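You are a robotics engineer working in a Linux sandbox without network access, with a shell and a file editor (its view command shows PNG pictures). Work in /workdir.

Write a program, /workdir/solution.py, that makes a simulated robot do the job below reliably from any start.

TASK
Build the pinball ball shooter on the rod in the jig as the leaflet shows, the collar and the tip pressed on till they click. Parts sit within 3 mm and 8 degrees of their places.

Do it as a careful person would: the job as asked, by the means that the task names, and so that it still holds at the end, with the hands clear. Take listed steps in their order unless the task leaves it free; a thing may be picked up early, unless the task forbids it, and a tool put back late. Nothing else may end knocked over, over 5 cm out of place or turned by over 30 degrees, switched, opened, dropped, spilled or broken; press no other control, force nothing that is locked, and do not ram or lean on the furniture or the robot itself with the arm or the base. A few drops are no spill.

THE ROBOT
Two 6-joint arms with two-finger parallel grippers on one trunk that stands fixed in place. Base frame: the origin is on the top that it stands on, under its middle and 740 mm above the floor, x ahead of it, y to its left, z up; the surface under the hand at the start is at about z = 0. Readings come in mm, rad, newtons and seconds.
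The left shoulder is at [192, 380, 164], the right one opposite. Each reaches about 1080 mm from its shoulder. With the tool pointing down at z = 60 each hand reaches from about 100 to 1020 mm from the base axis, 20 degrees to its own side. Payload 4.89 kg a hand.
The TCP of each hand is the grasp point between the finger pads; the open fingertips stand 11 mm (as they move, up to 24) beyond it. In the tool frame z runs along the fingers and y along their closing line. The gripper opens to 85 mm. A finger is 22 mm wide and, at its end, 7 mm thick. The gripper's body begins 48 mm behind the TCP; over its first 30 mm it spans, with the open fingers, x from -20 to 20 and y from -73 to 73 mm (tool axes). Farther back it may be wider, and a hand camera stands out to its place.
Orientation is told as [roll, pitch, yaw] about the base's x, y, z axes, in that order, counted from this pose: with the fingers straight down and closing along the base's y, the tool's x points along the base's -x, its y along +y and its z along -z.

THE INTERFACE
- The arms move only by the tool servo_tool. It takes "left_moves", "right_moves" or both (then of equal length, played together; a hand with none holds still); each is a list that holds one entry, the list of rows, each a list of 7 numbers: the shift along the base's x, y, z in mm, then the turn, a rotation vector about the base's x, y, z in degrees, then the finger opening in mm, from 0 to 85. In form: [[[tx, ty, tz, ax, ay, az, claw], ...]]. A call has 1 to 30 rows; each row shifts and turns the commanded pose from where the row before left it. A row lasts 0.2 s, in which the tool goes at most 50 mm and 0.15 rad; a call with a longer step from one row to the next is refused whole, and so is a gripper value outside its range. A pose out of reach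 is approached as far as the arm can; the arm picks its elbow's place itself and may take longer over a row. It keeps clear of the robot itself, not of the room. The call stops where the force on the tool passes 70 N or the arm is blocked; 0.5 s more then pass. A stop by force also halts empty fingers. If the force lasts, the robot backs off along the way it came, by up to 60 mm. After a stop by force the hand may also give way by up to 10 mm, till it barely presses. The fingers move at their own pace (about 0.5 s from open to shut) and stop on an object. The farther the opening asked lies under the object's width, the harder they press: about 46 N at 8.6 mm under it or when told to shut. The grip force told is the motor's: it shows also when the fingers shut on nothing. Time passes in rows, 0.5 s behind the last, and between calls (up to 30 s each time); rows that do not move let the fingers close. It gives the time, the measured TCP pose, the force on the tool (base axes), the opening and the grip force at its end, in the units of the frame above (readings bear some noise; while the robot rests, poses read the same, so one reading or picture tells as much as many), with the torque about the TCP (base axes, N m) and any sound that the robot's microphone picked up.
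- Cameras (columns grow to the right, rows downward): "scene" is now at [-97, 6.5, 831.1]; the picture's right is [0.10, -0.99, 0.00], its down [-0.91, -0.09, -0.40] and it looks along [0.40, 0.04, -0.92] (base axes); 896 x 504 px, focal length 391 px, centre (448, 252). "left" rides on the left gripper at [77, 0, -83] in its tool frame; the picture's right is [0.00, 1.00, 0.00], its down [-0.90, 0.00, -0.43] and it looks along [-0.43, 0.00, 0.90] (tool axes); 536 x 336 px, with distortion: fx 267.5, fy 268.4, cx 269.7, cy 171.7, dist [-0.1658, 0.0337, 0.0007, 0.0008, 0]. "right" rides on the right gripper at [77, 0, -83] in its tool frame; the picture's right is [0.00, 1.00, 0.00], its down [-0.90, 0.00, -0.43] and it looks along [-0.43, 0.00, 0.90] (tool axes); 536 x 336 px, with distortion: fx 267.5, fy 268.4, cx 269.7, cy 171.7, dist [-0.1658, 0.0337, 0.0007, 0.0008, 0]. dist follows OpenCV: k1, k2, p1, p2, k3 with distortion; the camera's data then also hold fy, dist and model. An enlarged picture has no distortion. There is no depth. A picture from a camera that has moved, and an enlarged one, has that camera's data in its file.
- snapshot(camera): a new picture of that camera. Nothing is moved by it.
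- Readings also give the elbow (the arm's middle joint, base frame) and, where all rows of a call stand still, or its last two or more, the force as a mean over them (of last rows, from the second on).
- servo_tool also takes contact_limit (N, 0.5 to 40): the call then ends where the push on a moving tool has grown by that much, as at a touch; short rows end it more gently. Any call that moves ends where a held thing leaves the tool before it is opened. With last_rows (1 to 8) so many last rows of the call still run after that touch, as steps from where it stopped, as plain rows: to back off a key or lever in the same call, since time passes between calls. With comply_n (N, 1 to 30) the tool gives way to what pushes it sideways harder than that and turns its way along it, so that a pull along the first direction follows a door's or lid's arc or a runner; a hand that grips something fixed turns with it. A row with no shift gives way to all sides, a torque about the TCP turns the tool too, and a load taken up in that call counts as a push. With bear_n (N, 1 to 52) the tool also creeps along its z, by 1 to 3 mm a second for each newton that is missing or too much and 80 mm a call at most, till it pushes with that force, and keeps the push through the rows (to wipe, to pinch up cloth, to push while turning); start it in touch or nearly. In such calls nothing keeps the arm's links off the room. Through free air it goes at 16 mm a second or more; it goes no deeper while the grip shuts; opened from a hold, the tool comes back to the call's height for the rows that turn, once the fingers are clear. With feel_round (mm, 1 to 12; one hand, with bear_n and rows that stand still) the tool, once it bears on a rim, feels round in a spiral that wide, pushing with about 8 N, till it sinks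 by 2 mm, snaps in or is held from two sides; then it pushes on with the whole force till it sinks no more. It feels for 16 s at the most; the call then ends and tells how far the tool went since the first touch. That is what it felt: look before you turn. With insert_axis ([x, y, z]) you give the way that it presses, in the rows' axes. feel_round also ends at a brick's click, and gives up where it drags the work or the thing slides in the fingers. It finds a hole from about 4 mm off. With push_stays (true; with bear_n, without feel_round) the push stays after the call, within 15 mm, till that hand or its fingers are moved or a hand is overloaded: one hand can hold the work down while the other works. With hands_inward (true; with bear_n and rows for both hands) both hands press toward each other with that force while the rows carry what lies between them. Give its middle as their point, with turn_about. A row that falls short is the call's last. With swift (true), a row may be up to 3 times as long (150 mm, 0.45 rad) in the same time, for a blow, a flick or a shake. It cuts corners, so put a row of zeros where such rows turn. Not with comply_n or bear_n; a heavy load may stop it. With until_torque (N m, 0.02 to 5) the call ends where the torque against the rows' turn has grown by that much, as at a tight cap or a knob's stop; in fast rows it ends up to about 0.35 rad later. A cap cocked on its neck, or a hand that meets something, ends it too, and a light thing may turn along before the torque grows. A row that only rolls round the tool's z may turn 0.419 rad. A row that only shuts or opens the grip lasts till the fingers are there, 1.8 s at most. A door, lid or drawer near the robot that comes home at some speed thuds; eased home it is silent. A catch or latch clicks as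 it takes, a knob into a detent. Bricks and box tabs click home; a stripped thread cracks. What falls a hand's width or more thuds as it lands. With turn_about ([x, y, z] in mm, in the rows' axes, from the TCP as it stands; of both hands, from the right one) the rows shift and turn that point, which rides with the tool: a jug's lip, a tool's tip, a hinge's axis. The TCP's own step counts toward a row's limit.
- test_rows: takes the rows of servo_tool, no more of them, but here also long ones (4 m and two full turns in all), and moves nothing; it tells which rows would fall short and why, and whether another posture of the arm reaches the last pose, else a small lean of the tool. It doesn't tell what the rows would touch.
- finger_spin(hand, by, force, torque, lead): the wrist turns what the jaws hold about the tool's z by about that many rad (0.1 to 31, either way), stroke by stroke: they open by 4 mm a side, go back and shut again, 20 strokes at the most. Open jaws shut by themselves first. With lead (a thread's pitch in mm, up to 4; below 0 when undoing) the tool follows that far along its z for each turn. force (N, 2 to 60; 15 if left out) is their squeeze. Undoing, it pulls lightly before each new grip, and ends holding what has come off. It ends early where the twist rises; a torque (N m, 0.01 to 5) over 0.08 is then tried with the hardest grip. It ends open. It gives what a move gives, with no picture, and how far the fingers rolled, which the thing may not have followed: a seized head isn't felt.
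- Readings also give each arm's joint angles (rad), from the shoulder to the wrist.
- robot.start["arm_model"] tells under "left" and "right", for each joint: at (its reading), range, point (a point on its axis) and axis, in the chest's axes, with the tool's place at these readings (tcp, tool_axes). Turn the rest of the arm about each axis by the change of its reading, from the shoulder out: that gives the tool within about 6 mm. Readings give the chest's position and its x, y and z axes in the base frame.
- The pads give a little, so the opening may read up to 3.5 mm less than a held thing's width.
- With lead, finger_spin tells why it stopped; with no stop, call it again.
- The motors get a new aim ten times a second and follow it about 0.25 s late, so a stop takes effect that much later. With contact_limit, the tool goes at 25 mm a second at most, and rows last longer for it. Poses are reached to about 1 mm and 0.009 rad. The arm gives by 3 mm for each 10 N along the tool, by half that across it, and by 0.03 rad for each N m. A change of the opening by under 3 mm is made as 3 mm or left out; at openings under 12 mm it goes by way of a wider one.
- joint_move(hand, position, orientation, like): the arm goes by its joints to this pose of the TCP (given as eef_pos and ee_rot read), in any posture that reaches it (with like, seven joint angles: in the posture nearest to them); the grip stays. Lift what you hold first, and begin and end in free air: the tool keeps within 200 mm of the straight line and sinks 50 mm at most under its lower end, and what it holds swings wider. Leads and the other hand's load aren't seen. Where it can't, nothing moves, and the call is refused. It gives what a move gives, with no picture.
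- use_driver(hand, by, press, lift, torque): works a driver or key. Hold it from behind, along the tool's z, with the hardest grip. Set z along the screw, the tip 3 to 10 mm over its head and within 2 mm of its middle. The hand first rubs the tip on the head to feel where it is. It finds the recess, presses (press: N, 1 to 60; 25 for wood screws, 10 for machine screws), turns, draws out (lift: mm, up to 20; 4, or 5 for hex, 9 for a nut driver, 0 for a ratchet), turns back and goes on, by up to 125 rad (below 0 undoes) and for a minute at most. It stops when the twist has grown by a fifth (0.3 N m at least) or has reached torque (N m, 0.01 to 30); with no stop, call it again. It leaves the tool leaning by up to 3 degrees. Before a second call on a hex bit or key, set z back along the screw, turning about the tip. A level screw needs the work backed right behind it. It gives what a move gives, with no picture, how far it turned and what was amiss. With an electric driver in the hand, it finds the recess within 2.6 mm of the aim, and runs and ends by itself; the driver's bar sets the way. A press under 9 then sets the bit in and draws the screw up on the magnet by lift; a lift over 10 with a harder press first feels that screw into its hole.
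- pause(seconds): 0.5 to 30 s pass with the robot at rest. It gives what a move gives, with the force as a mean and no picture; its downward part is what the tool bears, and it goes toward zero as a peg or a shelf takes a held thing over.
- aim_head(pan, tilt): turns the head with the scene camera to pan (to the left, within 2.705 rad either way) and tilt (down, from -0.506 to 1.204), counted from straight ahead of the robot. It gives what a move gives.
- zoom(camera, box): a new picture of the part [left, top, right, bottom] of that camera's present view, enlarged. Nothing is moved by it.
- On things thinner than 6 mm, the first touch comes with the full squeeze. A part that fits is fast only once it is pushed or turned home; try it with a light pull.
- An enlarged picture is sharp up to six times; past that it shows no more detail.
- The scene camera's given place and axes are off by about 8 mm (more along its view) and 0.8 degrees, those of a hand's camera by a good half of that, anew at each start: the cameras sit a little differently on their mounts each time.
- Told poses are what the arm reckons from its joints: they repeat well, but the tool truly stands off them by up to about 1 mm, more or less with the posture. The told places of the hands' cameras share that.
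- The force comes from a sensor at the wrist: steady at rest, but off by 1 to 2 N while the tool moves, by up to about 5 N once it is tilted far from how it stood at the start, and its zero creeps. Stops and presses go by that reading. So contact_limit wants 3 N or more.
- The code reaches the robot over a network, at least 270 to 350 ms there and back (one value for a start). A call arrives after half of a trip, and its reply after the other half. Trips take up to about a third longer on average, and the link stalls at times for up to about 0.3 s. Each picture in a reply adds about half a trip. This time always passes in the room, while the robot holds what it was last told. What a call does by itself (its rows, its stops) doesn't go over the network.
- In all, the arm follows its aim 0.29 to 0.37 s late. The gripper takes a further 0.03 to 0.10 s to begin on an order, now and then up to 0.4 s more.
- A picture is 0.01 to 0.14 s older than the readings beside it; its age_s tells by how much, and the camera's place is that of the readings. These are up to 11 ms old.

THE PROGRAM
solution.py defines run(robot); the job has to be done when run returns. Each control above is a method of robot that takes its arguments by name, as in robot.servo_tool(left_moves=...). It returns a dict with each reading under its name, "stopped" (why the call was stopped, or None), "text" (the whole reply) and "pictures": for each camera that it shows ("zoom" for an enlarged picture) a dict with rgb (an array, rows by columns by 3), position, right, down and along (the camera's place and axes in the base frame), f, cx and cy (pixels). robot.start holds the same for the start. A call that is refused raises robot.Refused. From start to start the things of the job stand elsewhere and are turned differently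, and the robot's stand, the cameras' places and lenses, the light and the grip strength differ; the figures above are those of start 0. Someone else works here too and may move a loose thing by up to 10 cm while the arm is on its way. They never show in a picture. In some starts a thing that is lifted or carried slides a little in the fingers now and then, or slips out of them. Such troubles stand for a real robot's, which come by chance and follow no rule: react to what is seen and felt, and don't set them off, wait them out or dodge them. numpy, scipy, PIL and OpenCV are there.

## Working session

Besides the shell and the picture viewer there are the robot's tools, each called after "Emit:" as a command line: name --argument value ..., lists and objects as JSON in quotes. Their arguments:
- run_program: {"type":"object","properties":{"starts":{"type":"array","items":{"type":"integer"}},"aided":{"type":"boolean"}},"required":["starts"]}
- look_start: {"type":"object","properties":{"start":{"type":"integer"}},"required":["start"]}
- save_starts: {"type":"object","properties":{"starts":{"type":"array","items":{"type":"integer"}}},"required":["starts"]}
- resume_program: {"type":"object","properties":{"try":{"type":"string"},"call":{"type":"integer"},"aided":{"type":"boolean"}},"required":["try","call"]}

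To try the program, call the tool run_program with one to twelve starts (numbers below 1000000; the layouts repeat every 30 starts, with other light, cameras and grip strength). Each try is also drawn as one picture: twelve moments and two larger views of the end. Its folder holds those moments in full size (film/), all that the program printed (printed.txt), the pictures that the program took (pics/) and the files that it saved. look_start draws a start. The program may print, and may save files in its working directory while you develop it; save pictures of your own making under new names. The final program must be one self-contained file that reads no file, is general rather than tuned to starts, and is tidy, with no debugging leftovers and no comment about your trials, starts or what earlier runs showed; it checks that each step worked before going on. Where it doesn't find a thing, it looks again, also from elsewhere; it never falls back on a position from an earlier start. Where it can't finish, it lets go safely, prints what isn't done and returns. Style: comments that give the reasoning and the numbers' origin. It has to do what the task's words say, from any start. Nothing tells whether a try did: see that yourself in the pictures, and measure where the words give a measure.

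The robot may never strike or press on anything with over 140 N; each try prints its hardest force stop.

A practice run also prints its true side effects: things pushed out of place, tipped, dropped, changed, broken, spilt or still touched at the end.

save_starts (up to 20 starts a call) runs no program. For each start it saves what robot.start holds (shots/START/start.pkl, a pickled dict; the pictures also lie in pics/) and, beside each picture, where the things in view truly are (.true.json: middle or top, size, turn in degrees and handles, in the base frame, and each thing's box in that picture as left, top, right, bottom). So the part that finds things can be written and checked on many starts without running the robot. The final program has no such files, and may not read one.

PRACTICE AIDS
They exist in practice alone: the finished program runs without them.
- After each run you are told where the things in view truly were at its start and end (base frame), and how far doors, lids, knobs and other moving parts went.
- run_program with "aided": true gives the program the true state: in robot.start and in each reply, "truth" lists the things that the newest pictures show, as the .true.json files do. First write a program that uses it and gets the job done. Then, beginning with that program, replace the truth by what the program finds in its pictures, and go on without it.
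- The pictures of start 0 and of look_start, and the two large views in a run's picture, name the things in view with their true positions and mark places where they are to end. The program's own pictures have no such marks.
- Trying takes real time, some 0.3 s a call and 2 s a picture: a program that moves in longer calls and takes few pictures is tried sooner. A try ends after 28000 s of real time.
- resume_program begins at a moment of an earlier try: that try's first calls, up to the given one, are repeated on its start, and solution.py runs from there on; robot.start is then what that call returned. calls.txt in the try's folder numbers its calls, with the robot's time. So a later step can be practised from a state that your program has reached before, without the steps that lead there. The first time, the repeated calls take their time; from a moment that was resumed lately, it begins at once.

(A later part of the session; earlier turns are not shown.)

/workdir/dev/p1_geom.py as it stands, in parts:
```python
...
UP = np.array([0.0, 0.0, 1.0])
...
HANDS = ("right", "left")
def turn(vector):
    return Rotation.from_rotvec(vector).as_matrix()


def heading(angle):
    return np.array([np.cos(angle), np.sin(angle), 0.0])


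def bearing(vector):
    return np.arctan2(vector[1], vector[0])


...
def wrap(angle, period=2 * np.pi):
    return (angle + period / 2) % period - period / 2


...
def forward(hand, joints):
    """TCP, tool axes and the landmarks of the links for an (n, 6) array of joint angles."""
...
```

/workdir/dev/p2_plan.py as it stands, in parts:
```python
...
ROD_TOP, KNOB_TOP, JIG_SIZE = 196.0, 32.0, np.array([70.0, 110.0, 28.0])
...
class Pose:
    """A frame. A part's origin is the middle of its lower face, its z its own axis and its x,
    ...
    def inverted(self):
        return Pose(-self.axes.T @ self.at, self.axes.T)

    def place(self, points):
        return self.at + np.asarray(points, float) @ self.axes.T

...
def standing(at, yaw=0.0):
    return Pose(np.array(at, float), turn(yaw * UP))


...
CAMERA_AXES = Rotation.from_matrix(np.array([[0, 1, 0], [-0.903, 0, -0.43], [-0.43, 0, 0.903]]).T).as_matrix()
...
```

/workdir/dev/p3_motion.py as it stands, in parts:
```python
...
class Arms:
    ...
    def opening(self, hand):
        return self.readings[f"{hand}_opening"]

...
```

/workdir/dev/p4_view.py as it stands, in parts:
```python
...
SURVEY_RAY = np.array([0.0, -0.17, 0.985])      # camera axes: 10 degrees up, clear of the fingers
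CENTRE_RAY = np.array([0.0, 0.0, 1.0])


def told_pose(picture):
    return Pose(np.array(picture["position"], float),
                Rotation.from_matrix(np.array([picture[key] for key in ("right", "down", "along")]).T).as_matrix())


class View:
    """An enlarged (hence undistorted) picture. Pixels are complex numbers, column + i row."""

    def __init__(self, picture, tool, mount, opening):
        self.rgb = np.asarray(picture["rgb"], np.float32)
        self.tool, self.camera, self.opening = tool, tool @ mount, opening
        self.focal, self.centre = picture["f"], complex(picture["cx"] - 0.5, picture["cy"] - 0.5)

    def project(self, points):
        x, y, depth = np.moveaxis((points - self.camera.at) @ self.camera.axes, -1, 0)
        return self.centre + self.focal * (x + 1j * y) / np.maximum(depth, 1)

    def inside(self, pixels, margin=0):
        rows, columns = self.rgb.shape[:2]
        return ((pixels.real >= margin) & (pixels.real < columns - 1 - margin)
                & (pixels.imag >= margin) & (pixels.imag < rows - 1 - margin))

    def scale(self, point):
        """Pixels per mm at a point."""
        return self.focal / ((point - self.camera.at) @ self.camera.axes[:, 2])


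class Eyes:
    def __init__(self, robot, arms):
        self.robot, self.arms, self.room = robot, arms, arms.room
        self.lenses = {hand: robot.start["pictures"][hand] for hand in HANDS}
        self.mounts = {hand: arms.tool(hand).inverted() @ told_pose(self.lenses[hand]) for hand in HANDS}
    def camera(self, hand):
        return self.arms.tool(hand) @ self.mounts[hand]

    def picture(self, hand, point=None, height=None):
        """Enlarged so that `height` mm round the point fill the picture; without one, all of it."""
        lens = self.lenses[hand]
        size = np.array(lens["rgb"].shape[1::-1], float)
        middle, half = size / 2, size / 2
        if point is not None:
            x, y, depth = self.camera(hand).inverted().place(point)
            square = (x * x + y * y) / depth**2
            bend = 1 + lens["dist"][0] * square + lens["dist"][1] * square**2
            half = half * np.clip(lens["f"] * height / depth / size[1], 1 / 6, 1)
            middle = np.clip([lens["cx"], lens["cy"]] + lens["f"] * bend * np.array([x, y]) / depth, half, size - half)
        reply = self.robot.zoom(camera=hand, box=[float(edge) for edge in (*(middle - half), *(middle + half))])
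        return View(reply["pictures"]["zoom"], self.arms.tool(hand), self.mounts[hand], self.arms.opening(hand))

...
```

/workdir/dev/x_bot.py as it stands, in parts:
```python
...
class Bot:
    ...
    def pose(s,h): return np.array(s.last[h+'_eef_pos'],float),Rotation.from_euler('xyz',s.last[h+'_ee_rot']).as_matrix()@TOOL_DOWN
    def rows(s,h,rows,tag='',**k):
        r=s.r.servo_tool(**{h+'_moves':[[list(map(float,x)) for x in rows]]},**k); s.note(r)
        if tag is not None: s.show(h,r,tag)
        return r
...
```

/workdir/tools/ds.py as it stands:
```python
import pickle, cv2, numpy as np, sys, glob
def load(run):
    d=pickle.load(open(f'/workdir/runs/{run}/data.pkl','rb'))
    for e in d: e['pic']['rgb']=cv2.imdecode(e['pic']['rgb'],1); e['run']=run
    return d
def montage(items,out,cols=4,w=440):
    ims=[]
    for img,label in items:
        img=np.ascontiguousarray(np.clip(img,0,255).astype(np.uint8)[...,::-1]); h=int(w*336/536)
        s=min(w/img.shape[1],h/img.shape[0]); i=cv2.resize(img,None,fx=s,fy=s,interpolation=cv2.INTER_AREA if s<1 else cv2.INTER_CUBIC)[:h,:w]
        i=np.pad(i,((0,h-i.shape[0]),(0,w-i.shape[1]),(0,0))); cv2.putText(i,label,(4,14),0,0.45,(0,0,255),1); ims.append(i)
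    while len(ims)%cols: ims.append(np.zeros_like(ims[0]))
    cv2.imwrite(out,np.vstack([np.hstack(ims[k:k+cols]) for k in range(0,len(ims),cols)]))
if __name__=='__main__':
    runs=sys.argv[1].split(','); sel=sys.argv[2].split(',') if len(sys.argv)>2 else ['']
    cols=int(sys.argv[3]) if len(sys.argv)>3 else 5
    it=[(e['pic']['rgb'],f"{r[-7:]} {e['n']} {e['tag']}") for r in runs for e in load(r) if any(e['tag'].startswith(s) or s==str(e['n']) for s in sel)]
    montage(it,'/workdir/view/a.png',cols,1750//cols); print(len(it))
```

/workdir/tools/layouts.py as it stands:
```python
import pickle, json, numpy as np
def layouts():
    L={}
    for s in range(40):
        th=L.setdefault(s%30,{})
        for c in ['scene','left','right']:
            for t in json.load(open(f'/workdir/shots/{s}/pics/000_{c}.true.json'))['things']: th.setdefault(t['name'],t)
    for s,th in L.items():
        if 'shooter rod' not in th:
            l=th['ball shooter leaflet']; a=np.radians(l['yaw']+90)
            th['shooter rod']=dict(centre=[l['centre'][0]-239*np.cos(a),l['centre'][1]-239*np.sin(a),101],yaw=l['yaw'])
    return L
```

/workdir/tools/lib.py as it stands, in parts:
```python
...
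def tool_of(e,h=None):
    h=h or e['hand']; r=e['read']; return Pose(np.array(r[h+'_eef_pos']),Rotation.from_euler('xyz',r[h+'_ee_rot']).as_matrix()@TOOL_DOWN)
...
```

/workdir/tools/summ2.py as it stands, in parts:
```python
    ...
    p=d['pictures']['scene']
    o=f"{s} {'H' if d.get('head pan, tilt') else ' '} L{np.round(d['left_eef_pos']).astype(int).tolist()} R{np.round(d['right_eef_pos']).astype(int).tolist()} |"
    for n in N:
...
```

View /workdir/view/a.png

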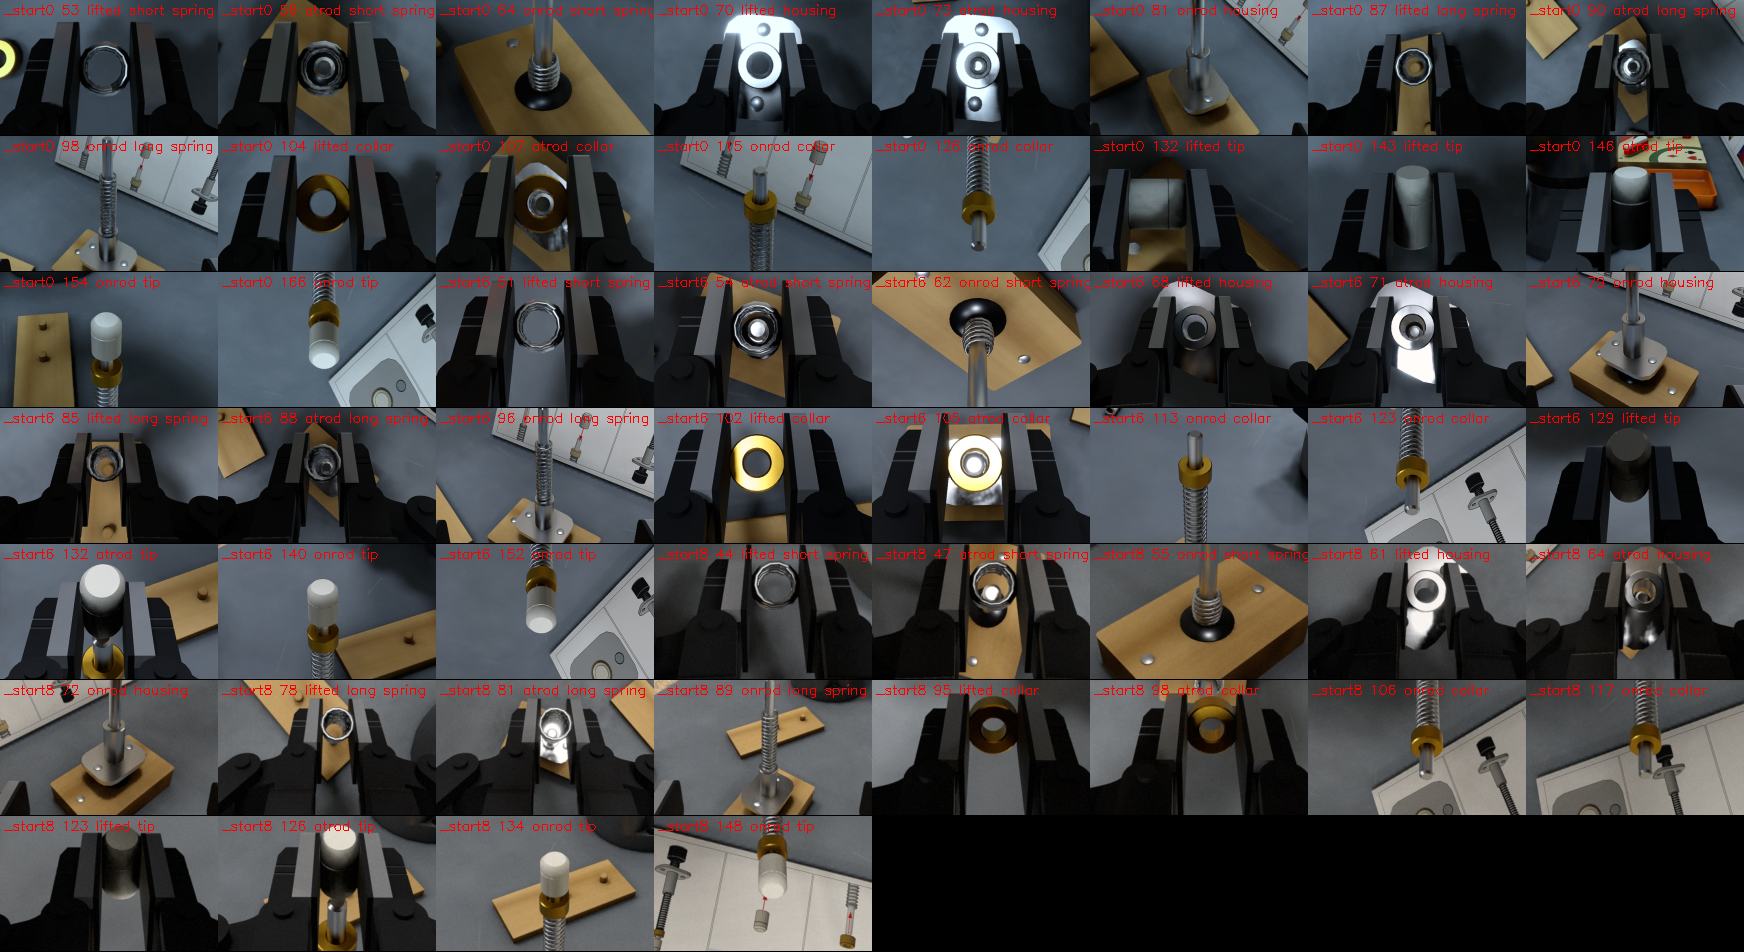

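```bash
cd /workdir && cat > /tmp/q.py <<'E'
exec(open('/workdir/tools/lib.py').read())
for s,th in layouts().items():
    r=th['shooter rod']; jig=standing([*r['centre'][:2],0],np.radians(r['yaw']+90)); inv=jig.inverted()
    t=th['ball shooter leaflet']; a=np.radians(t['yaw']+90); foot=np.array(t['centre'])*[1,1,0]-97*heading(a)
    o=f"{s:2d} jig {jig.at[:2].round()} {r['yaw']+90:.0f} leaf {inv.place(foot)[:2].round()} {np.degrees(wrap(a-bearing(jig.axes[:,0]))):.0f} {t['size']}"
    if 'spring peg block' in th: b=th['spring peg block']; o+=f" block {inv.place(b['centre'])[:2].round()} {wrap(b['yaw']-r['yaw'],360):.0f}"
    print(o)
d=load('011_start0'); 
for k,v in d[-1]['truth'].items(): print(k,{a:b for a,b in v.items() if a not in('name','box')})
print({k:v for k,v in d[3]['pic'].items() if k!='rgb'}, d[3]['pic']['rgb'].shape)
E
python /tmp/q.py
```

```text
 0 jig [232.  74.] 12 leaf [142.  -2.] 0 [420.0, 193.0, 265.0]
 1 jig [166. 138.] -33 leaf [142.  -1.] 0 [420.0, 193.0, 265.0] block [ 41. 208.] -19
 2 jig [166. 138.] -33 leaf [142.  -1.] 0 [420.0, 193.0, 265.0] block [ 32. 227.] 10
 3 jig [116.  88.] -33 leaf [142.  -1.] 0 [420.0, 193.0, 265.0] block [  1. 191.] 0
 4 jig [232.  74.] 12 leaf [142.  -2.] 0 [420.0, 193.0, 265.0] block [ 46. 235.] 37
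 5 jig [ 374. -633.] 12 leaf [141.  -1.] 0 [420.0, 193.0, 265.0] block [-21. 161.] -24
 6 jig [232.  74.] 12 leaf [144.  -9.] 2 [420.0, 193.0, 265.0] block [-42. 156.] -20
 7 jig [232.  74.] 12 leaf [142.  -2.] 0 [420.0, 193.0, 265.0]
 8 jig [197. 109.] 12 leaf [142.  -2.] 0 [420.0, 193.0, 265.0] block [-73. 140.] -30
 9 jig [116.  88.] -33 leaf [142.  -1.] 0 [420.0, 193.0, 265.0]
10 jig [232.  74.] 12 leaf [142.  -2.] 0 [420.0, 193.0, 265.0]
11 jig [232.  74.] 12 leaf [142.  -2.] 0 [420.0, 193.0, 265.0] block [-141.  177.] -19
12 jig [232.  74.] 12 leaf [142.  -2.] 0 [420.0, 193.0, 265.0]
13 jig [232.  74.] 12 leaf [142.  -2.] 0 [420.0, 193.0, 265.0] block [-12. 203.] 10
14 jig [232.  74.] 12 leaf [145.  -8.] 0 [420.0, 193.0, 265.0]
15 jig [166. 138.] -33 leaf [142.  -1.] 0 [420.0, 193.0, 265.0]
16 jig [166. 138.] -33 leaf [147.  -5.] 2 [420.0, 193.0, 265.0]
17 jig [232.  74.] 12 leaf [147. -10.] 0 [420.0, 193.0, 265.0] block [ -5. 203.] -20
18 jig [232.  72.] 12 leaf [142.   0.] 0 [420.0, 193.0, 265.0]
19 jig [232.  72.] 12 leaf [142.   0.] 0 [420.0, 193.0, 265.0]
20 jig [232.  74.] 12 leaf [145.  -0.] 0 [420.0, 193.0, 265.0]
21 jig [ 276. -143.] 28 leaf [142.  -0.] 0 [420.0, 193.0, 265.0] block [193. 393.] -35
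22 jig [232.  74.] 12 leaf [142.  -2.] 0 [420.0, 193.0, 265.0]
23 jig [232.  74.] 12 leaf [142.  -2.] 0 [420.0, 193.0, 265.0] block [-23. 205.] 3
24 jig [166. 138.] -33 leaf [142.  -1.] 0 [420.0, 193.0, 265.0] block [-80. 160.] -31
25 jig [232.  74.] 12 leaf [145. -16.] 6 [420.0, 193.0, 265.0] block [-82. 176.] -13
26 jig [232.  74.] 12 leaf [147. -20.] 2 [420.0, 193.0, 265.0] block [-25. 187.] 27
27 jig [232.  74.] 12 leaf [142.  -2.] 0 [420.0, 193.0, 265.0] block [-97. 217.] -26
28 jig [166. 138.] -33 leaf [142.  -1.] 0 [420.0, 193.0, 265.0] block [  1. 191.] 0
29 jig [116.  87.] -33 leaf [142.   0.] 0 [420.0, 193.0, 265.0] block [ 43. 222.] 26
short barrel spring {'centre': [232.0, 73.0, 42.0], 'size': [18.0, 18.0, 19.0], 'yaw': -122.0, 'tilt': 0, 'foot_top_z': [32.0, 51.0]}
shooter housing {'centre': [233.0, 74.0, 74.0], 'size': [56.0, 44.0, 45.0], 'yaw': -78.0, 'tilt': 0, 'foot_top_z': [51.0, 96.0]}
long shooter spring {'centre': [232.0, 73.0, 130.0], 'size': [14.0, 14.0, 67.0], 'yaw': -97.0, 'tilt': 0, 'foot_top_z': [96.0, 163.0]}
brass shooter collar {'centre': [232.0, 74.0, 169.0], 'size': [18.0, 18.0, 10.0], 'yaw': -60.0, 'tilt': 0, 'foot_top_z': [164.0, 174.0]}
white shooter tip {'centre': [232.0, 74.0, 192.0], 'size': [16.0, 16.0, 22.0], 'yaw': -62.0, 'tilt': 0, 'foot_top_z': [180.0, 203.0]}
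ball shooter leaflet {'centre': [466.0, 122.0, 133.0], 'size': [420.0, 193.0, 265.0], 'yaw': -78.0, 'tilt': 0, 'foot_top_z': [0.0, 265.0]}
playfield leaflet {'centre': [345.0, 812.0, 133.0], 'size': [420.0, 193.0, 265.0], 'yaw': -78.0, 'tilt': 0, 'foot_top_z': [0.0, 265.0]}
brass post nut {'centre': [154.0, 827.0, 63.0], 'size': [20.0, 20.0, 14.0], 'yaw': -78.0, 'tilt': 0, 'foot_top_z': [56.0, 70.0]}
shooter rod {'centre': [232.0, 74.0, 101.0], 'size': [32.0, 32.0, 190.0], 'yaw': -78.0, 'tilt': 0, 'foot_top_z': [6.0, 196.0]}
scrap tray {'centre': [146.0, 567.0, 13.0], 'size': [110.0, 170.0, 25.0], 'yaw': -78.0, 'tilt': 0, 'foot_top_z': [0.0, 25.0]}
new cover {'centre': [76.0, 944.0, 16.0], 'size': [59.0, 131.0, 3.0], 'yaw': -78.0, 'tilt': 0, 'foot_top_z': [14.0, 17.0]}
cover rest {'centre': [68.0, 949.0, 7.0], 'size': [80.0, 72.0, 14.0], 'yaw': -78.0, 'tilt': 0, 'foot_top_z': [0.0, 14.0]}
spring peg block {'centre': [125.0, 207.0, 10.0], 'size': [150.0, 60.0, 20.0], 'yaw': -69.0, 'tilt': 0, 'foot_top_z': [0.0, 20.0]}
{'position': array([322.4,  22.3, 591.5]), 'right': array([-0.87,  0.5 , -0.  ]), 'down': array([0.47, 0.81, 0.34]), 'along': array([ 0.17,  0.29, -0.94]), 'f': 1418.0, 'cx': -19.3, 'cy': 679.0, 'age_s': 0.046} (332, 536, 3)
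```

```bash
cd /workdir && python - <<'E'
import re
s=open('dev/p4_view.py').read()
old=s[s.index('class View:'):s.index('    def project(self, points):')]
new='''class View:
    """An enlarged (hence undistorted) picture. Pixels are complex numbers, column + i row."""

    def __init__(self, picture, tool, mount):
        self.tool, self.camera = tool, tool @ mount
        self.focal, self.centre = picture["f"], complex(picture["cx"] - 0.5, picture["cy"] - 0.5)
        self.rgb = cv2.GaussianBlur(np.asarray(picture["rgb"], np.float32), (0, 0), 1.0)
        red, _, blue = np.moveaxis(self.rgb, 2, 0)
        self.warmth = (red - blue) / (red + blue + 20)
        self.shade = np.log(self.rgb.mean(axis=2) + 10)
        # Slopes of the logarithm don't depend on the light. Squaring them as complex numbers
        # makes an edge look the same whichever side is the brighter, which on metal changes.
        logs = np.log(self.rgb + 15)
        slopes = (cv2.Sobel(logs, -1, 1, 0) + 1j * cv2.Sobel(logs, -1, 0, 1)) / 8
        field = np.mean(slopes**2, axis=2) / (np.mean(np.abs(slopes) ** 2, axis=2) + FAINT_EDGE**2)
        self.fields = {0: np.dstack([field.real, field.imag]).astype(np.float32)}
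        self.busy = np.abs(field).astype(np.float32)

    def edges(self, pixels, blur):
        """Strength (up to 1) and doubled direction of the edges, spread over `blur` pixels."""
        blur = round(blur * 2) / 2
        if blur not in self.fields:
            self.fields[blur] = cv2.GaussianBlur(self.fields[0], (0, 0), blur)
        return sample(self.fields[blur], pixels) @ [1, 1j]

'''
s=s.replace(old,new)
s=s.replace('''def told_pose(picture):''','''def sample(image, pixels):
    """The image between its pixels, for a two-dimensional array of them; 0 outside."""
    return cv2.remap(image, pixels.real.astype(np.float32), pixels.imag.astype(np.float32), cv2.INTER_LINEAR)


def told_pose(picture):''')
s=s.replace('''CENTRE_RAY = np.array([0.0, 0.0, 1.0])
''','''CENTRE_RAY = np.array([0.0, 0.0, 1.0])
FAINT_EDGE = 0.035      # change of brightness per pixel that counts half; the grain gives a third of it
''')
s=s.replace("self.mounts[hand], self.arms.opening(hand))","self.mounts[hand])")
open('dev/p4_view.py','w').write(s)
E
cat > dev/p5_see.py <<'E'


# --------------------------------------------------------------------------------------
# Recognising things: their edges are projected into a picture, for many trial poses at
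# once, and compared with the edges that the picture shows.
# --------------------------------------------------------------------------------------
def loop(size, height, face=0, outer=True, rounding=None, centre=(0, 0), weight=1.0, count=24):
    """A level circle (`size` is its radius) or rounded rectangle (`size` is length and width).
    It shows if the face it borders does (1 upward, -1 downward), or its outer wall does.
    A row for each point: the point, the tangent, two normals."""
    half = np.array(size) / 2 if rounding else np.array([size, size])
    rounding = rounding or size
    angles = np.radians(np.arange(0.5, 361))
    curve = (rounding * np.exp(1j * angles) + (half[0] - rounding) * np.sign(np.cos(angles))
             + 1j * (half[1] - rounding) * np.sign(np.sin(angles)) + complex(*centre))
    arc = np.r_[0, np.cumsum(np.abs(np.diff(curve)))]
    along = (np.arange(count) + 0.5) * arc[-1] / count
    flat, ahead = (np.interp(along + step, arc, curve)[:, None] for step in (0, 0.01))
    tangents = (ahead - flat) / np.abs(ahead - flat)
    points, tangents = (np.hstack([c.real, c.imag, 0 * c.real]) for c in (flat, tangents))
    return np.stack([points + height * UP, tangents * weight * arc[-1] / count,
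                     0 * points + face * UP, outer * np.cross(tangents, UP)], axis=1)


@dataclass
class Shape:
    loops: list
    walls: tuple = ()       # (radius, from, to) of upright cylinders, whose outline depends on the view

    def __post_init__(self):
        self.rows = np.concatenate(self.loops)

    def outline(self, view, at, axes):
        """Pixels and pixel tangents of the edges for n poses; hidden edges have no length."""
        eye = np.einsum("ni,nij->nj", view.camera.at - at, axes)
        points, tangents = self.rows[:, 0], self.rows[:, 1]
        facing = np.maximum(*(eye @ normals.T - np.sum(points * normals, axis=1)
                              for normals in (self.rows[:, 2], self.rows[:, 3])))
        points, tangents = [points + 0 * eye[:, None]], [tangents * (facing > 0)[..., None]]
        for radius, low, high in self.walls:
            flat = eye[:, :1] + 1j * eye[:, 1:2]
            beside = np.maximum(np.abs(flat), radius)
            rims = radius * flat / beside * np.exp(np.array([1j, -1j]) * np.arccos(radius / beside))
            for height in low + (np.arange(8) + 0.5) / 8 * (high - low):
                points.append(np.dstack([rims.real, rims.imag, 0 * rims.real + height]))
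                tangents.append(0 * points[-1] + (beside > radius)[..., None] * (high - low) / 8 * UP)
        points, tangents = (np.concatenate(rows, axis=1) @ axes.transpose(0, 2, 1) for rows in (points, tangents))
        pixels = view.project(points + at[:, None])
        return pixels, (view.project(points + at[:, None] + 0.01 * tangents) - pixels) * 100

    def match(self, view, at, axes, blur=0.0):
        """The share of the outline that lies on like edges, from -1 to 1, for n poses."""
        pixels, tangents = self.outline(view, at, axes)
        lengths = np.abs(tangents) + 1e-9
        agreement = -np.real(view.edges(pixels, blur) * np.conj(tangents) ** 2) / lengths
        return agreement.sum(axis=1) / lengths.sum(axis=1)


def slides(directions, reach):
    return [np.r_[reach * np.asarray(direction, float), 0, 0, 0] for direction in directions]


def spin(axis, degrees):
    return [np.r_[0, 0, 0, np.radians(degrees) * np.asarray(axis, float)]]


LEVEL = np.eye(3)[:2]


def settle(view, shape, pose, freedoms, pivot=None, finest=0.25):
    """The best pose within reach of `pose` and its match. Each freedom is a shift and a turn about
    the pivot that may be applied either way. A grid over them all is halved round its best
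    point, on ever sharper edges, till its steps are under `finest` pixels."""
    pivot = pose.at if pivot is None else pivot
    freedoms = np.array(freedoms)

    def poses(shares):
        twists = shares @ freedoms
        turns = turn(twists[:, 3:])
        return pivot + twists[:, :3] + turns @ (pose.at - pivot), turns @ pose.axes

    pixels = shape.outline(view, *poses(np.eye(len(freedoms) + 1)[:, 1:] * 0.1))[0]
    spans = 10 * np.sqrt(np.mean(np.abs(pixels[1:] - pixels[0]) ** 2, axis=1)) + 1e-6
    step = max(3.0, (np.prod(2 * spans + 3) / 2500) ** (1 / len(spans)))
    best, counts = np.zeros(len(spans)), np.ceil(spans / step)
    while step > finest / 2:
        grid = np.stack(np.meshgrid(*(np.arange(-n, n + 1) for n in counts)), -1).reshape(-1, len(spans))
        shares = np.clip(best + grid * step / spans, -1, 1)
        best = shares[np.argmax(shape.match(view, *poses(shares), max(step / 2, 1)))]
        step, counts = step / 2, [2] * len(spans)
    at, axes = poses(best[None])
    return Pose(at[0], axes[0]), shape.match(view, at, axes)[0]


SCREWS = 42.0
JIG_SHAPE = Shape([loop(JIG_SIZE[:2], JIG_SIZE[2], 1, rounding=4, count=72), loop(15.5, 29, 1),
                   *(loop(3.8, 28.3, 1, centre=(0, side * SCREWS), count=12) for side in (-1, 1))])
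E
cat >> tools/lib.py <<'E'
RUNS=['010_start1','010_start4']+[f'011_start{k}' for k in (0,2,3,5,6,7,8,9,10,11,12,13)]
def told_mount(e): return tool_of(e).inverted()@told_pose(e['pic'])
def view_of(e,mount=None):
    v=View(e['pic'],tool_of(e),mount or told_mount(e)); v.raw=e['pic']['rgb']; return v
def draw(v,items,k=2):
    im=cv2.resize(v.raw,None,fx=k,fy=k,interpolation=cv2.INTER_CUBIC)
    for shape,pose,*col in items:
        px,t=shape.outline(v,pose.at[None],pose.axes[None])
        for p in px[0][np.abs(t[0])>1e-6]: cv2.circle(im,(int((p.real+.5)*k*4),int((p.imag+.5)*k*4)),6,col[0] if col else (255,0,255),-1,cv2.LINE_AA,2)
    return im
def true_jig(d):
    r=d[-1]['truth']['shooter rod']; return standing([*r['centre'][:2],0],np.radians(r['yaw']+90))
E
cat > /tmp/q.py <<'E'
exec(open('/workdir/tools/lib.py').read())
it=[]
for run in ['011_start0','011_start8','011_start9']:
    d=load(run); jig=true_jig(d)
    for e in d:
        if e['tag'] in('jigfar','jigmid','calib') and len(it)<12:
            v=view_of(e); t0=time.time(); p,s=settle(v,JIG_SHAPE,jig,slides(LEVEL,20)+spin(UP,8))
            print(run,e['tag'],p.at-jig.at,np.degrees(bearing(p.axes[:,0])),round(s,2),round(time.time()-t0,2))
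            it.append((draw(v,[(JIG_SHAPE,p)]),f"{run} {e['tag']} {s:.2f}"))
it[-1]=(np.dstack([v.busy*255]*3),'busy')
montage(it,'view/a.png',3,580)
E
python /tmp/q.py
```

```text
011_start0 jigfar [0.91 6.82 0.  ] 11.829115610713883 0.78 0.08
011_start0 jigmid [-1.17  2.59  0.  ] 11.66799037646517 0.6 0.11
011_start0 calib [0.66 3.83 0.  ] 12.16757742594452 0.52 0.05
011_start0 calib [3.83 1.58 0.  ] 11.497872055385285 0.5 0.05
011_start0 calib [-3.97  1.91  0.  ] 11.581673215447925 0.51 0.05
011_start0 calib [ 0.46 -2.86  0.  ] 11.580162139994307 0.73 0.05
011_start0 calib [ 3.12 -0.07  0.  ] 11.665932451219765 0.76 0.05
011_start0 calib [0.26 2.59 0.  ] 11.663981599383915 0.74 0.05
011_start8 jigfar [-8.24  1.13  0.  ] 11.148005300034006 0.85 0.05
011_start8 jigmid [-2.34  3.79  0.  ] 11.668010501087995 0.74 0.07
011_start8 calib [-7.33 -7.67  0.  ] 11.160524553070097 0.43 0.05
011_start8 calib [-6.53  5.36  0.  ] 11.247972649022298 0.42 0.05
```

View /workdir/view/a.png

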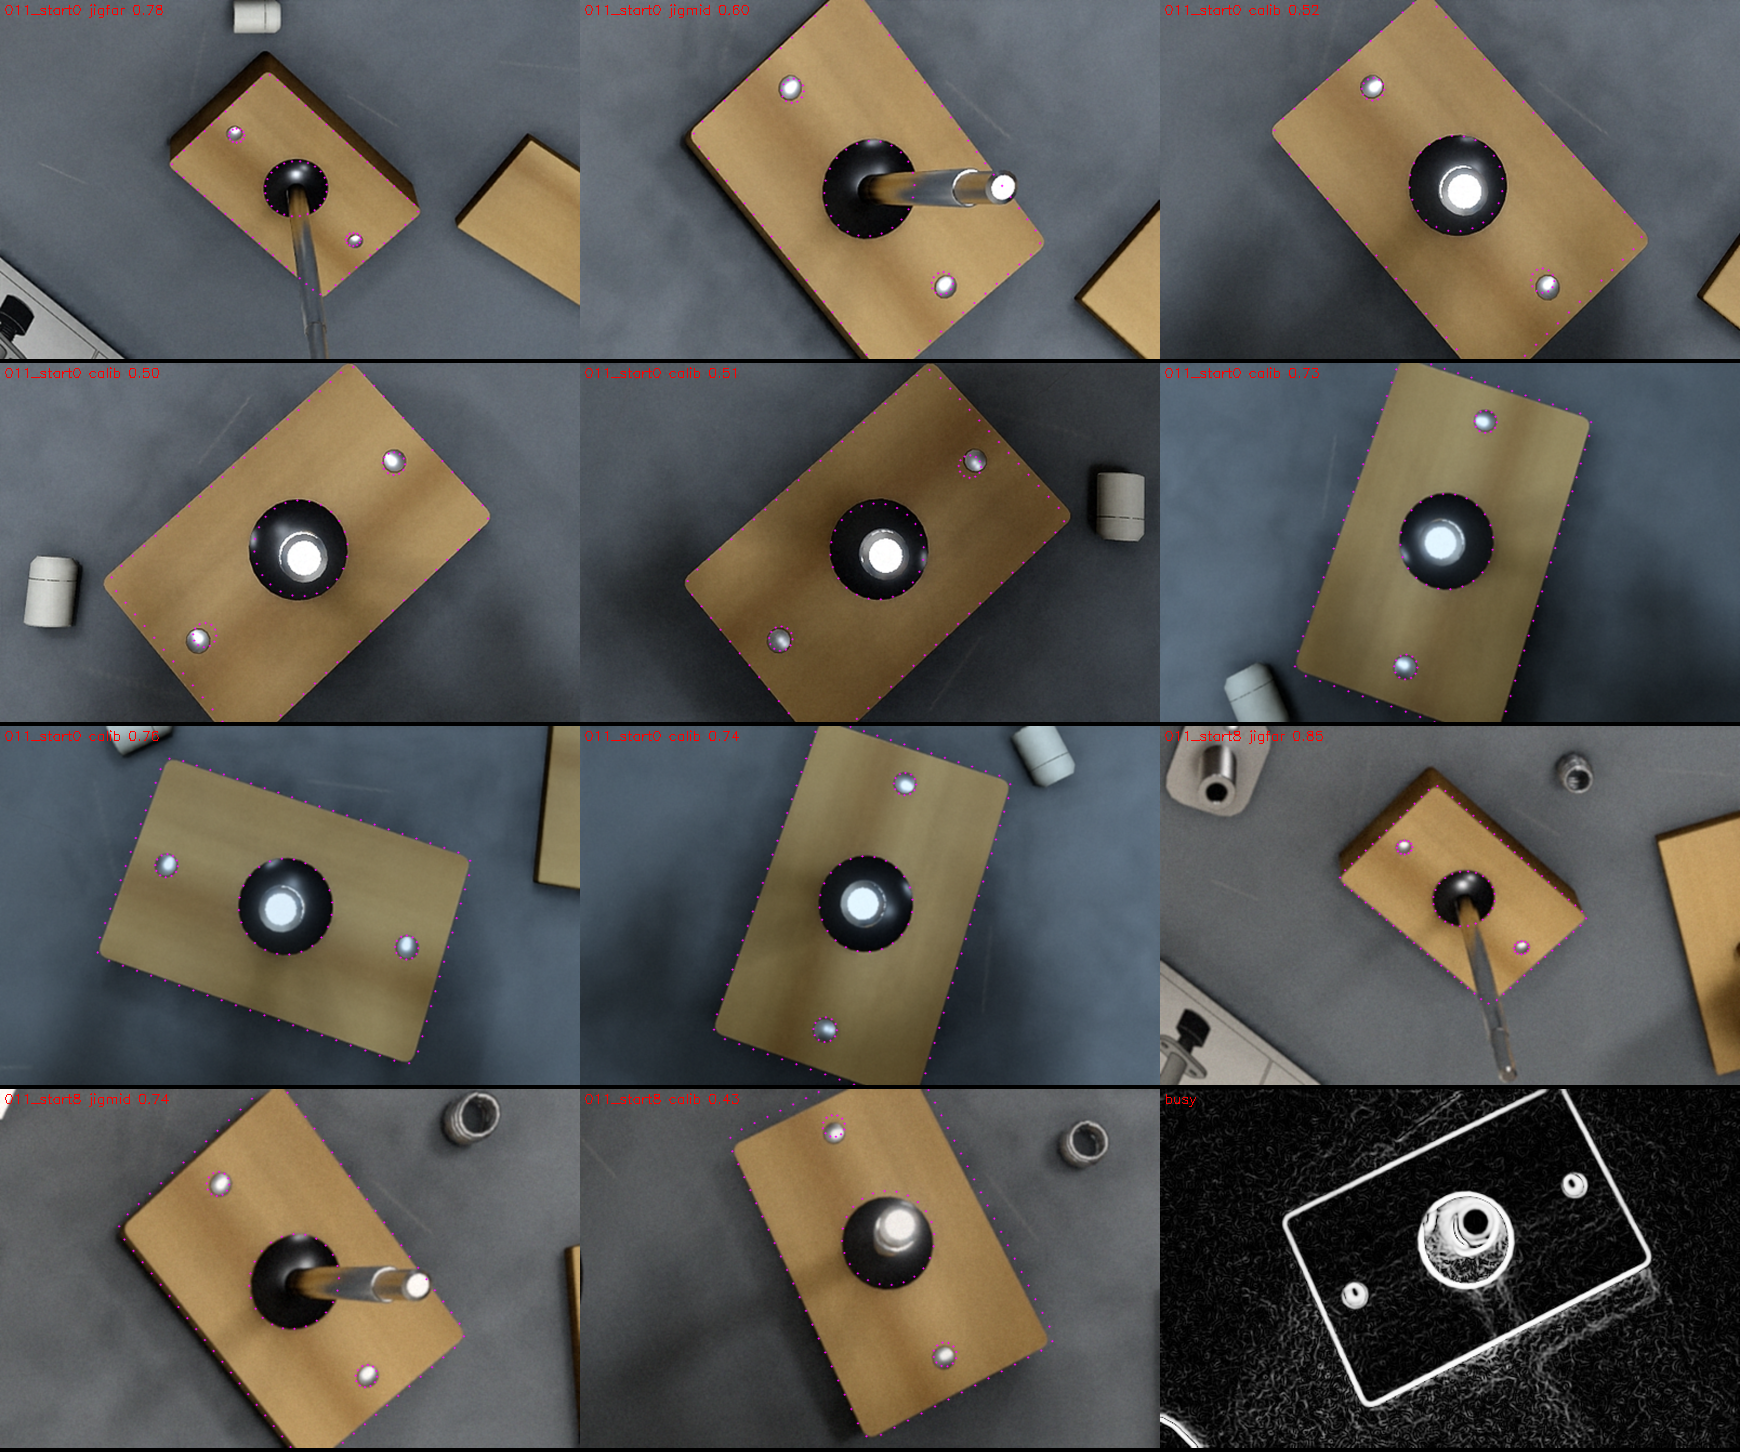

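```bash
cd /workdir && cat > /tmp/q.py <<'E'
exec(open('/workdir/tools/lib.py').read())
for run in RUNS:
    d=load(run)
    for h in HANDS:
        M=[told_mount(e) for e in d if e['hand']==h]
        if len(M)<3: continue
        A=np.array([m.at for m in M]); R=np.array([Rotation.from_matrix(m.axes@CAMERA_AXES.T).as_rotvec(degrees=True) for m in M])
        print(run,h,len(M),A.mean(0),A.std(0),np.abs(A-A.mean(0)).max(0),R.mean(0),R.std(0))
e=d[5]; print(e['pic']['right'],repr(e['pic']['right'][0]),e['read']['right_ee_rot'],e['read']['right_eef_pos'])
E
python /tmp/q.py; cat dev/e5.py | head -20; python - <<'E'
import pickle
d=pickle.load(open('/workdir/shots/8/start.pkl','rb'))
for h in ('left','right'): print({k:v for k,v in d['pictures'][h].items() if k!='rgb'})
E
```

```text
010_start1 right 53 [ 77.1   -0.24 -83.49] [0.32 0.35 0.26] [1.01 0.83 0.6 ] [ 0.01 -0.08 -0.08] [0.06 0.06 0.05]
010_start4 right 54 [ 77.04  -0.03 -83.5 ] [0.39 0.38 0.27] [0.93 0.69 0.92] [ 0.03 -0.01 -0.01] [0.07 0.11 0.05]
011_start0 right 21 [ 76.67  -0.01 -83.67] [0.55 0.52 0.3 ] [1.17 0.93 0.52] [-0.01 -0.06 -0.01] [0.05 0.07 0.05]
011_start0 left 36 [ 76.15  -0.09 -82.37] [0.57 0.27 0.53] [1.43 0.67 1.52] [-0. -0. -0.] [0.06 0.07 0.04]
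011_start2 right 57 [ 77.11  -0.37 -83.55] [0.43 0.37 0.26] [0.82 0.95 0.61] [-0.01 -0.08  0.02] [0.08 0.07 0.04]
011_start3 right 4 [ 77.28  -0.07 -83.43] [0.36 0.5  0.12] [0.5  0.75 0.19] [-0.04 -0.04  0.02] [0.03 0.04 0.03]
011_start3 left 4 [ 77.05   0.07 -82.14] [0.25 0.41 0.12] [0.37 0.58 0.19] [-0.01 -0.02  0.06] [0.06 0.02 0.02]
011_start5 right 54 [ 77.2  -0.2 -83.3] [0.33 0.4  0.28] [0.69 1.41 0.62] [ 0.   -0.03 -0.02] [0.05 0.05 0.04]
011_start6 right 20 [ 77.07  -0.16 -83.63] [0.5  0.47 0.25] [0.8  1.06 0.44] [ 0.02 -0.04 -0.09] [0.07 0.1  0.04]
011_start6 left 33 [ 76.45  -0.06 -82.2 ] [0.53 0.36 0.23] [1.23 0.68 0.54] [ 0.06 -0.01 -0.04] [0.08 0.07 0.05]
011_start7 right 25 [ 77.17  -0.21 -83.6 ] [0.25 0.52 0.23] [0.51 1.09 0.51] [-0.03 -0.02  0.08] [0.04 0.03 0.04]
011_start8 right 49 [ 74.53  -0.14 -78.21] [0.48 0.59 0.33] [1.31 1.18 0.92] [ 0.03 -0.03 -0.05] [0.07 0.05 0.04]
011_start9 right 46 [ 77.27   0.18 -83.36] [0.27 0.45 0.28] [0.84 0.87 0.71] [-0.04 -0.02  0.01] [0.04 0.05 0.04]
011_start10 right 55 [ 77.14  -0.07 -83.39] [0.35 0.39 0.24] [0.75 0.72 0.93] [ 0.03 -0.05 -0.06] [0.05 0.05 0.05]
011_start11 right 46 [ 77.32  -0.27 -83.39] [0.33 0.39 0.3 ] [0.72 1.14 0.57] [ 0.01 -0.   -0.04] [0.06 0.07 0.03]
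011_start12 right 46 [ 77.05  -0.09 -83.48] [0.5 0.4 0.3] [0.98 0.82 0.67] [-0.03 -0.01  0.07] [0.05 0.04 0.04]
011_start13 right 48 [ 77.27  -0.18 -83.45] [0.41 0.5  0.33] [0.89 0.94 0.72] [-0.02 -0.03  0.01] [0.04 0.05 0.03]
[-0.97  0.26 -0.01] np.float64(-0.9663) [-0.009, 0.661, 1.306] [233.5, 82.4, 257.9]
def run(robot):
    b=Bot(robot); h='right'; c=robot.start['pictures']['scene']; out=[]
    P=np.array([400,60,330.]); v=bearing(P-c['position'])
    for az,ops in ((v,(85,26,0)),(v-np.pi/2,(0,))):
        b.go(h,inverse(h,P,attitude(az,0))[0])
        for op in ops:
            b.move(h,grip=op,hold=3)
            p,R=b.pose(h); d=p+55*UP-c['position']; z=d@c['along']; u,w=c['cx']+c['f']*(d@c['right'])/z,c['cy']+c['f']*(d@c['down'])/z
            r=robot.zoom(camera='scene',box=[u-120,max(w-68,0),u+120,w+68]); out.append((r['pictures']['zoom'],p,R,b.room.joints[h],b.last[h+'_opening']))
    pickle.dump(out,open('grip.pkl','wb'))
import pickle
{'position': array([174.4, 295.7, 414. ]), 'right': array([-2.2e-03,  1.0e+00,  5.0e-04]), 'down': array([0.9016, 0.0018, 0.4327]), 'along': array([ 0.4327,  0.0014, -0.9016]), 'f': 267.5, 'cx': 269.7, 'cy': 171.7, 'fy': 268.4, 'dist': array([-0.1658,  0.0337,  0.0007,  0.0008,  0.    ]), 'model': 'radial', 'age_s': 0.031}
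{'position': array([310.9,  55. , 395.6]), 'right': array([-5.e-04,  1.e+00,  5.e-04]), 'down': array([9.033e-01, 2.000e-04, 4.292e-01]), 'along': array([ 4.292e-01,  8.000e-04, -9.033e-01]), 'f': 267.5, 'cx': 269.7, 'cy': 171.7, 'fy': 268.4, 'dist': array([-0.1658,  0.0337,  0.0007,  0.0008,  0.    ]), 'model': 'radial', 'age_s': 0.034}
```

```bash
cd /workdir && cat > /tmp/q.py <<'E'
exec(open('/workdir/tools/lib.py').read())
d=load('011_start9'); m=np.mean([told_mount(e).at for e in d],0)
for e in d:
    t=tool_of(e); j=np.delete(e['read']['right_joint angles'],2); f=forward('right',j)[0][0]
    print(e['n'],e['tag'][:18].ljust(18),e['pic']['position']-t.place(m),'fk',f-t.at,t.at,e['pic']['age_s'])
E
python /tmp/q.py; sed -n 1,12p runs/011_start9/calls.txt | cut -c1-200
```

```text
4 wide               [-0.26  0.23  0.29] fk [-0.04 -0.47  0.27] [ 117.8 -210.8  710.4] 0.099
5 jigfar             [-0.26  0.23  0.29] fk [-0.04 -0.47  0.27] [ 117.8 -210.8  710.4] 0.086
8 leaflet            [-0.44  0.54  0.27] fk [-0.28 -0.51  0.11] [226.9 -13.  500.8] 0.095
9 jigmid             [-0.54  0.54  0.27] fk [-0.28 -0.51  0.11] [226.9 -13.  500.8] 0.096
11 calib              [-0.24  0.19 -0.16] fk [0.39 0.13 0.34] [116.   97.2 257.5] 0.1
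12 calibtop           [-0.14  0.09 -0.06] fk [0.39 0.13 0.34] [116.   97.2 257.5] 0.087
14 calib              [-0.47 -0.    0.17] fk [-0.11 -0.11 -0.08] [126.   87.9 257.6] 0.08
15 calibtop           [-0.47 -0.    0.17] fk [-0.11 -0.11 -0.08] [126.   87.9 257.6] 0.1
17 calib              [-0.64  0.36 -0.2 ] fk [ 0.31 -0.35 -0.09] [115.3  78.4 257.3] 0.08
18 calibtop           [-0.64  0.36 -0.2 ] fk [ 0.31 -0.35 -0.09] [115.3  78.4 257.3] 0.09
20 tile               [-0.52 -0.14  0.14] fk [ 0.36 -0.19 -0.53] [ 32.3 136.5 405.6] 0.077
21 cand housing       [-0.52 -0.14  0.14] fk [ 0.36 -0.19 -0.53] [ 32.3 136.5 405.6] 0.085
22 cand long spring   [-0.52 -0.14  0.14] fk [ 0.36 -0.19 -0.53] [ 32.3 136.5 405.6] 0.075
24 tile               [-0.81  0.36 -0.16] fk [ 0.29  0.23 -0.11] [128.7 -32.  406.6] 0.099
26 tile               [-0.76  0.13  0.04] fk [-0.47  0.28 -0.14] [291.5 218.9 406.2] 0.083
27 cand short spring  [-0.86  0.13  0.04] fk [-0.47  0.28 -0.14] [291.5 218.9 406.2] 0.08
28 cand collar        [-0.86  0.13  0.04] fk [-0.47  0.28 -0.14] [291.5 218.9 406.2] 0.091
30 tile               [-0.69 -0.1  -0.06] fk [0.   0.03 0.4 ] [   5.2 -220.7  406.2] 0.103
31 cand tip           [-0.69 -0.   -0.06] fk [0.   0.03 0.4 ] [   5.2 -220.7  406.2] 0.097
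33 hover short spring [-0.42  0.18  0.07] fk [ 0.45 -0.15 -0.7 ] [306.5 221.6  69.3] 0.096
37 lifted short sprin [-0.3   0.45 -0.06] fk [-0.04  0.37  0.12] [306.6 221.7  85.3] 0.078
40 atrod short spring [-0.17  0.26 -0.13] fk [-0.09  0.12  0.05] [117.1  96.1 237.5] 0.104
44 seated short sprin [-0.34  0.1   0.33] fk [ 0.58  0.38 -0.24] [117.8  96.3  96.8] 0.082
48 onrod short spring [-0.31  0.03  0.25] fk [ 0.17 -0.37 -0.75] [193.4 165.2 103.1] 0.081
50 hover housing      [0.28 0.17 0.07] fk [-0.47  0.45 -0.07] [ 51.6 169.5  95.3] 0.101
54 lifted housing     [-0.44  0.15 -0.05] fk [-0.08 -0.16 -0.46] [ 51.8 169.7 110.8] 0.094
57 atrod housing      [-0.31  0.45  0.24] fk [-0.41  0.22 -0.53] [110.6  94.3 255.3] 0.077
61 seated housing     [-0.34  0.49  0.28] fk [-0.14  0.07 -0.43] [111.2  94.7  98.8] 0.099
65 onrod housing      [-0.63 -0.13  0.22] fk [-0.02  0.07  0.3 ] [194.3 165.1 135.7] 0.078
67 hover long spring  [-0.56  0.29 -0.13] fk [-0.21  0.48 -0.28] [195.9 301.3 128.2] 0.099
71 lifted long spring [-0.19  0.15 -0.23] fk [0.41 0.22 0.69] [196.1 301.6 142.3] 0.082
74 atrod long spring  [-0.51  0.12  0.01] fk [-0.   -0.51 -0.09] [120.5  94.3 262.9] 0.075
78 seated long spring [-0.18  0.19  0.06] fk [ 0.96 -0.17 -0.29] [120.3  95.  151.4] 0.092
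82 onrod long spring  [-0.6   0.17  0.25] fk [0.22 0.19 0.18] [211.4 142.7 191.1] 0.08
84 hover collar       [-0.14 -0.25  0.48] fk [-0.01  0.08  0.81] [245.  398.7  61.8] 0.095
88 lifted collar      [-0.34  0.05 -0.12] fk [-0.19  0.22 -0.23] [245.2 398.6  76.8] 0.077
91 atrod collar       [-0.18 -0.03  0.04] fk [-0.52  0.05  0.51] [121.4  91.9 235.9] 0.106
95 seated collar      [ 0.01  0.09 -0.04] fk [-0.43 -0.19 -0.48] [121.1  92.3 193.3] 0.105
99 onrod collar       [-0.69  0.38  0.01] fk [0.3  0.07 0.43] [221.3 116.  231.4] 0.093
110 onrod collar       [0.05 0.76 0.58] fk [-0.18 -0.28  0.08] [ 85.1  34.9 278.4] 0.093
112 hover tip          [-0.43 -0.2   0.28] fk [-0.12  0.69  0.54] [   0.1 -168.    69. ] 0.091
116 lifted tip         [-0.38  0.01  0.18] fk [-0.04  0.16 -0.04] [  -0.9 -167.1   83.9] 0.086
119 atrod tip          [-0.37 -0.35  0.2 ] fk [-0.18 -0.04 -0.05] [130.4 102.5 223.6] 0.085
123 seated tip         [-0.71  0.2   0.09] fk [ 0.68 -0.2   0.14] [127.6 100.6 200.8] 0.094
127 onrod tip          [-0.72 -0.2  -0.08] fk [-0.13 -0.2  -0.02] [211.1 143.  253.8] 0.104
139 onrod tip          [0.23 0.49 0.38] fk [-0.19 -0.23 -0.51] [ 85.   34.8 300.6] 0.074
1 4.1 s servo_tool
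2 7.5 s servo_tool
3 10.3 s servo_tool
4 10.6 s zoom
5 11.2 s zoom
6 16.9 s servo_tool
7 20.5 s servo_tool
8 20.8 s zoom
9 21.3 s zoom
10 24.1 s servo_tool
11 24.5 s zoom
12 25.0 s zoom
```

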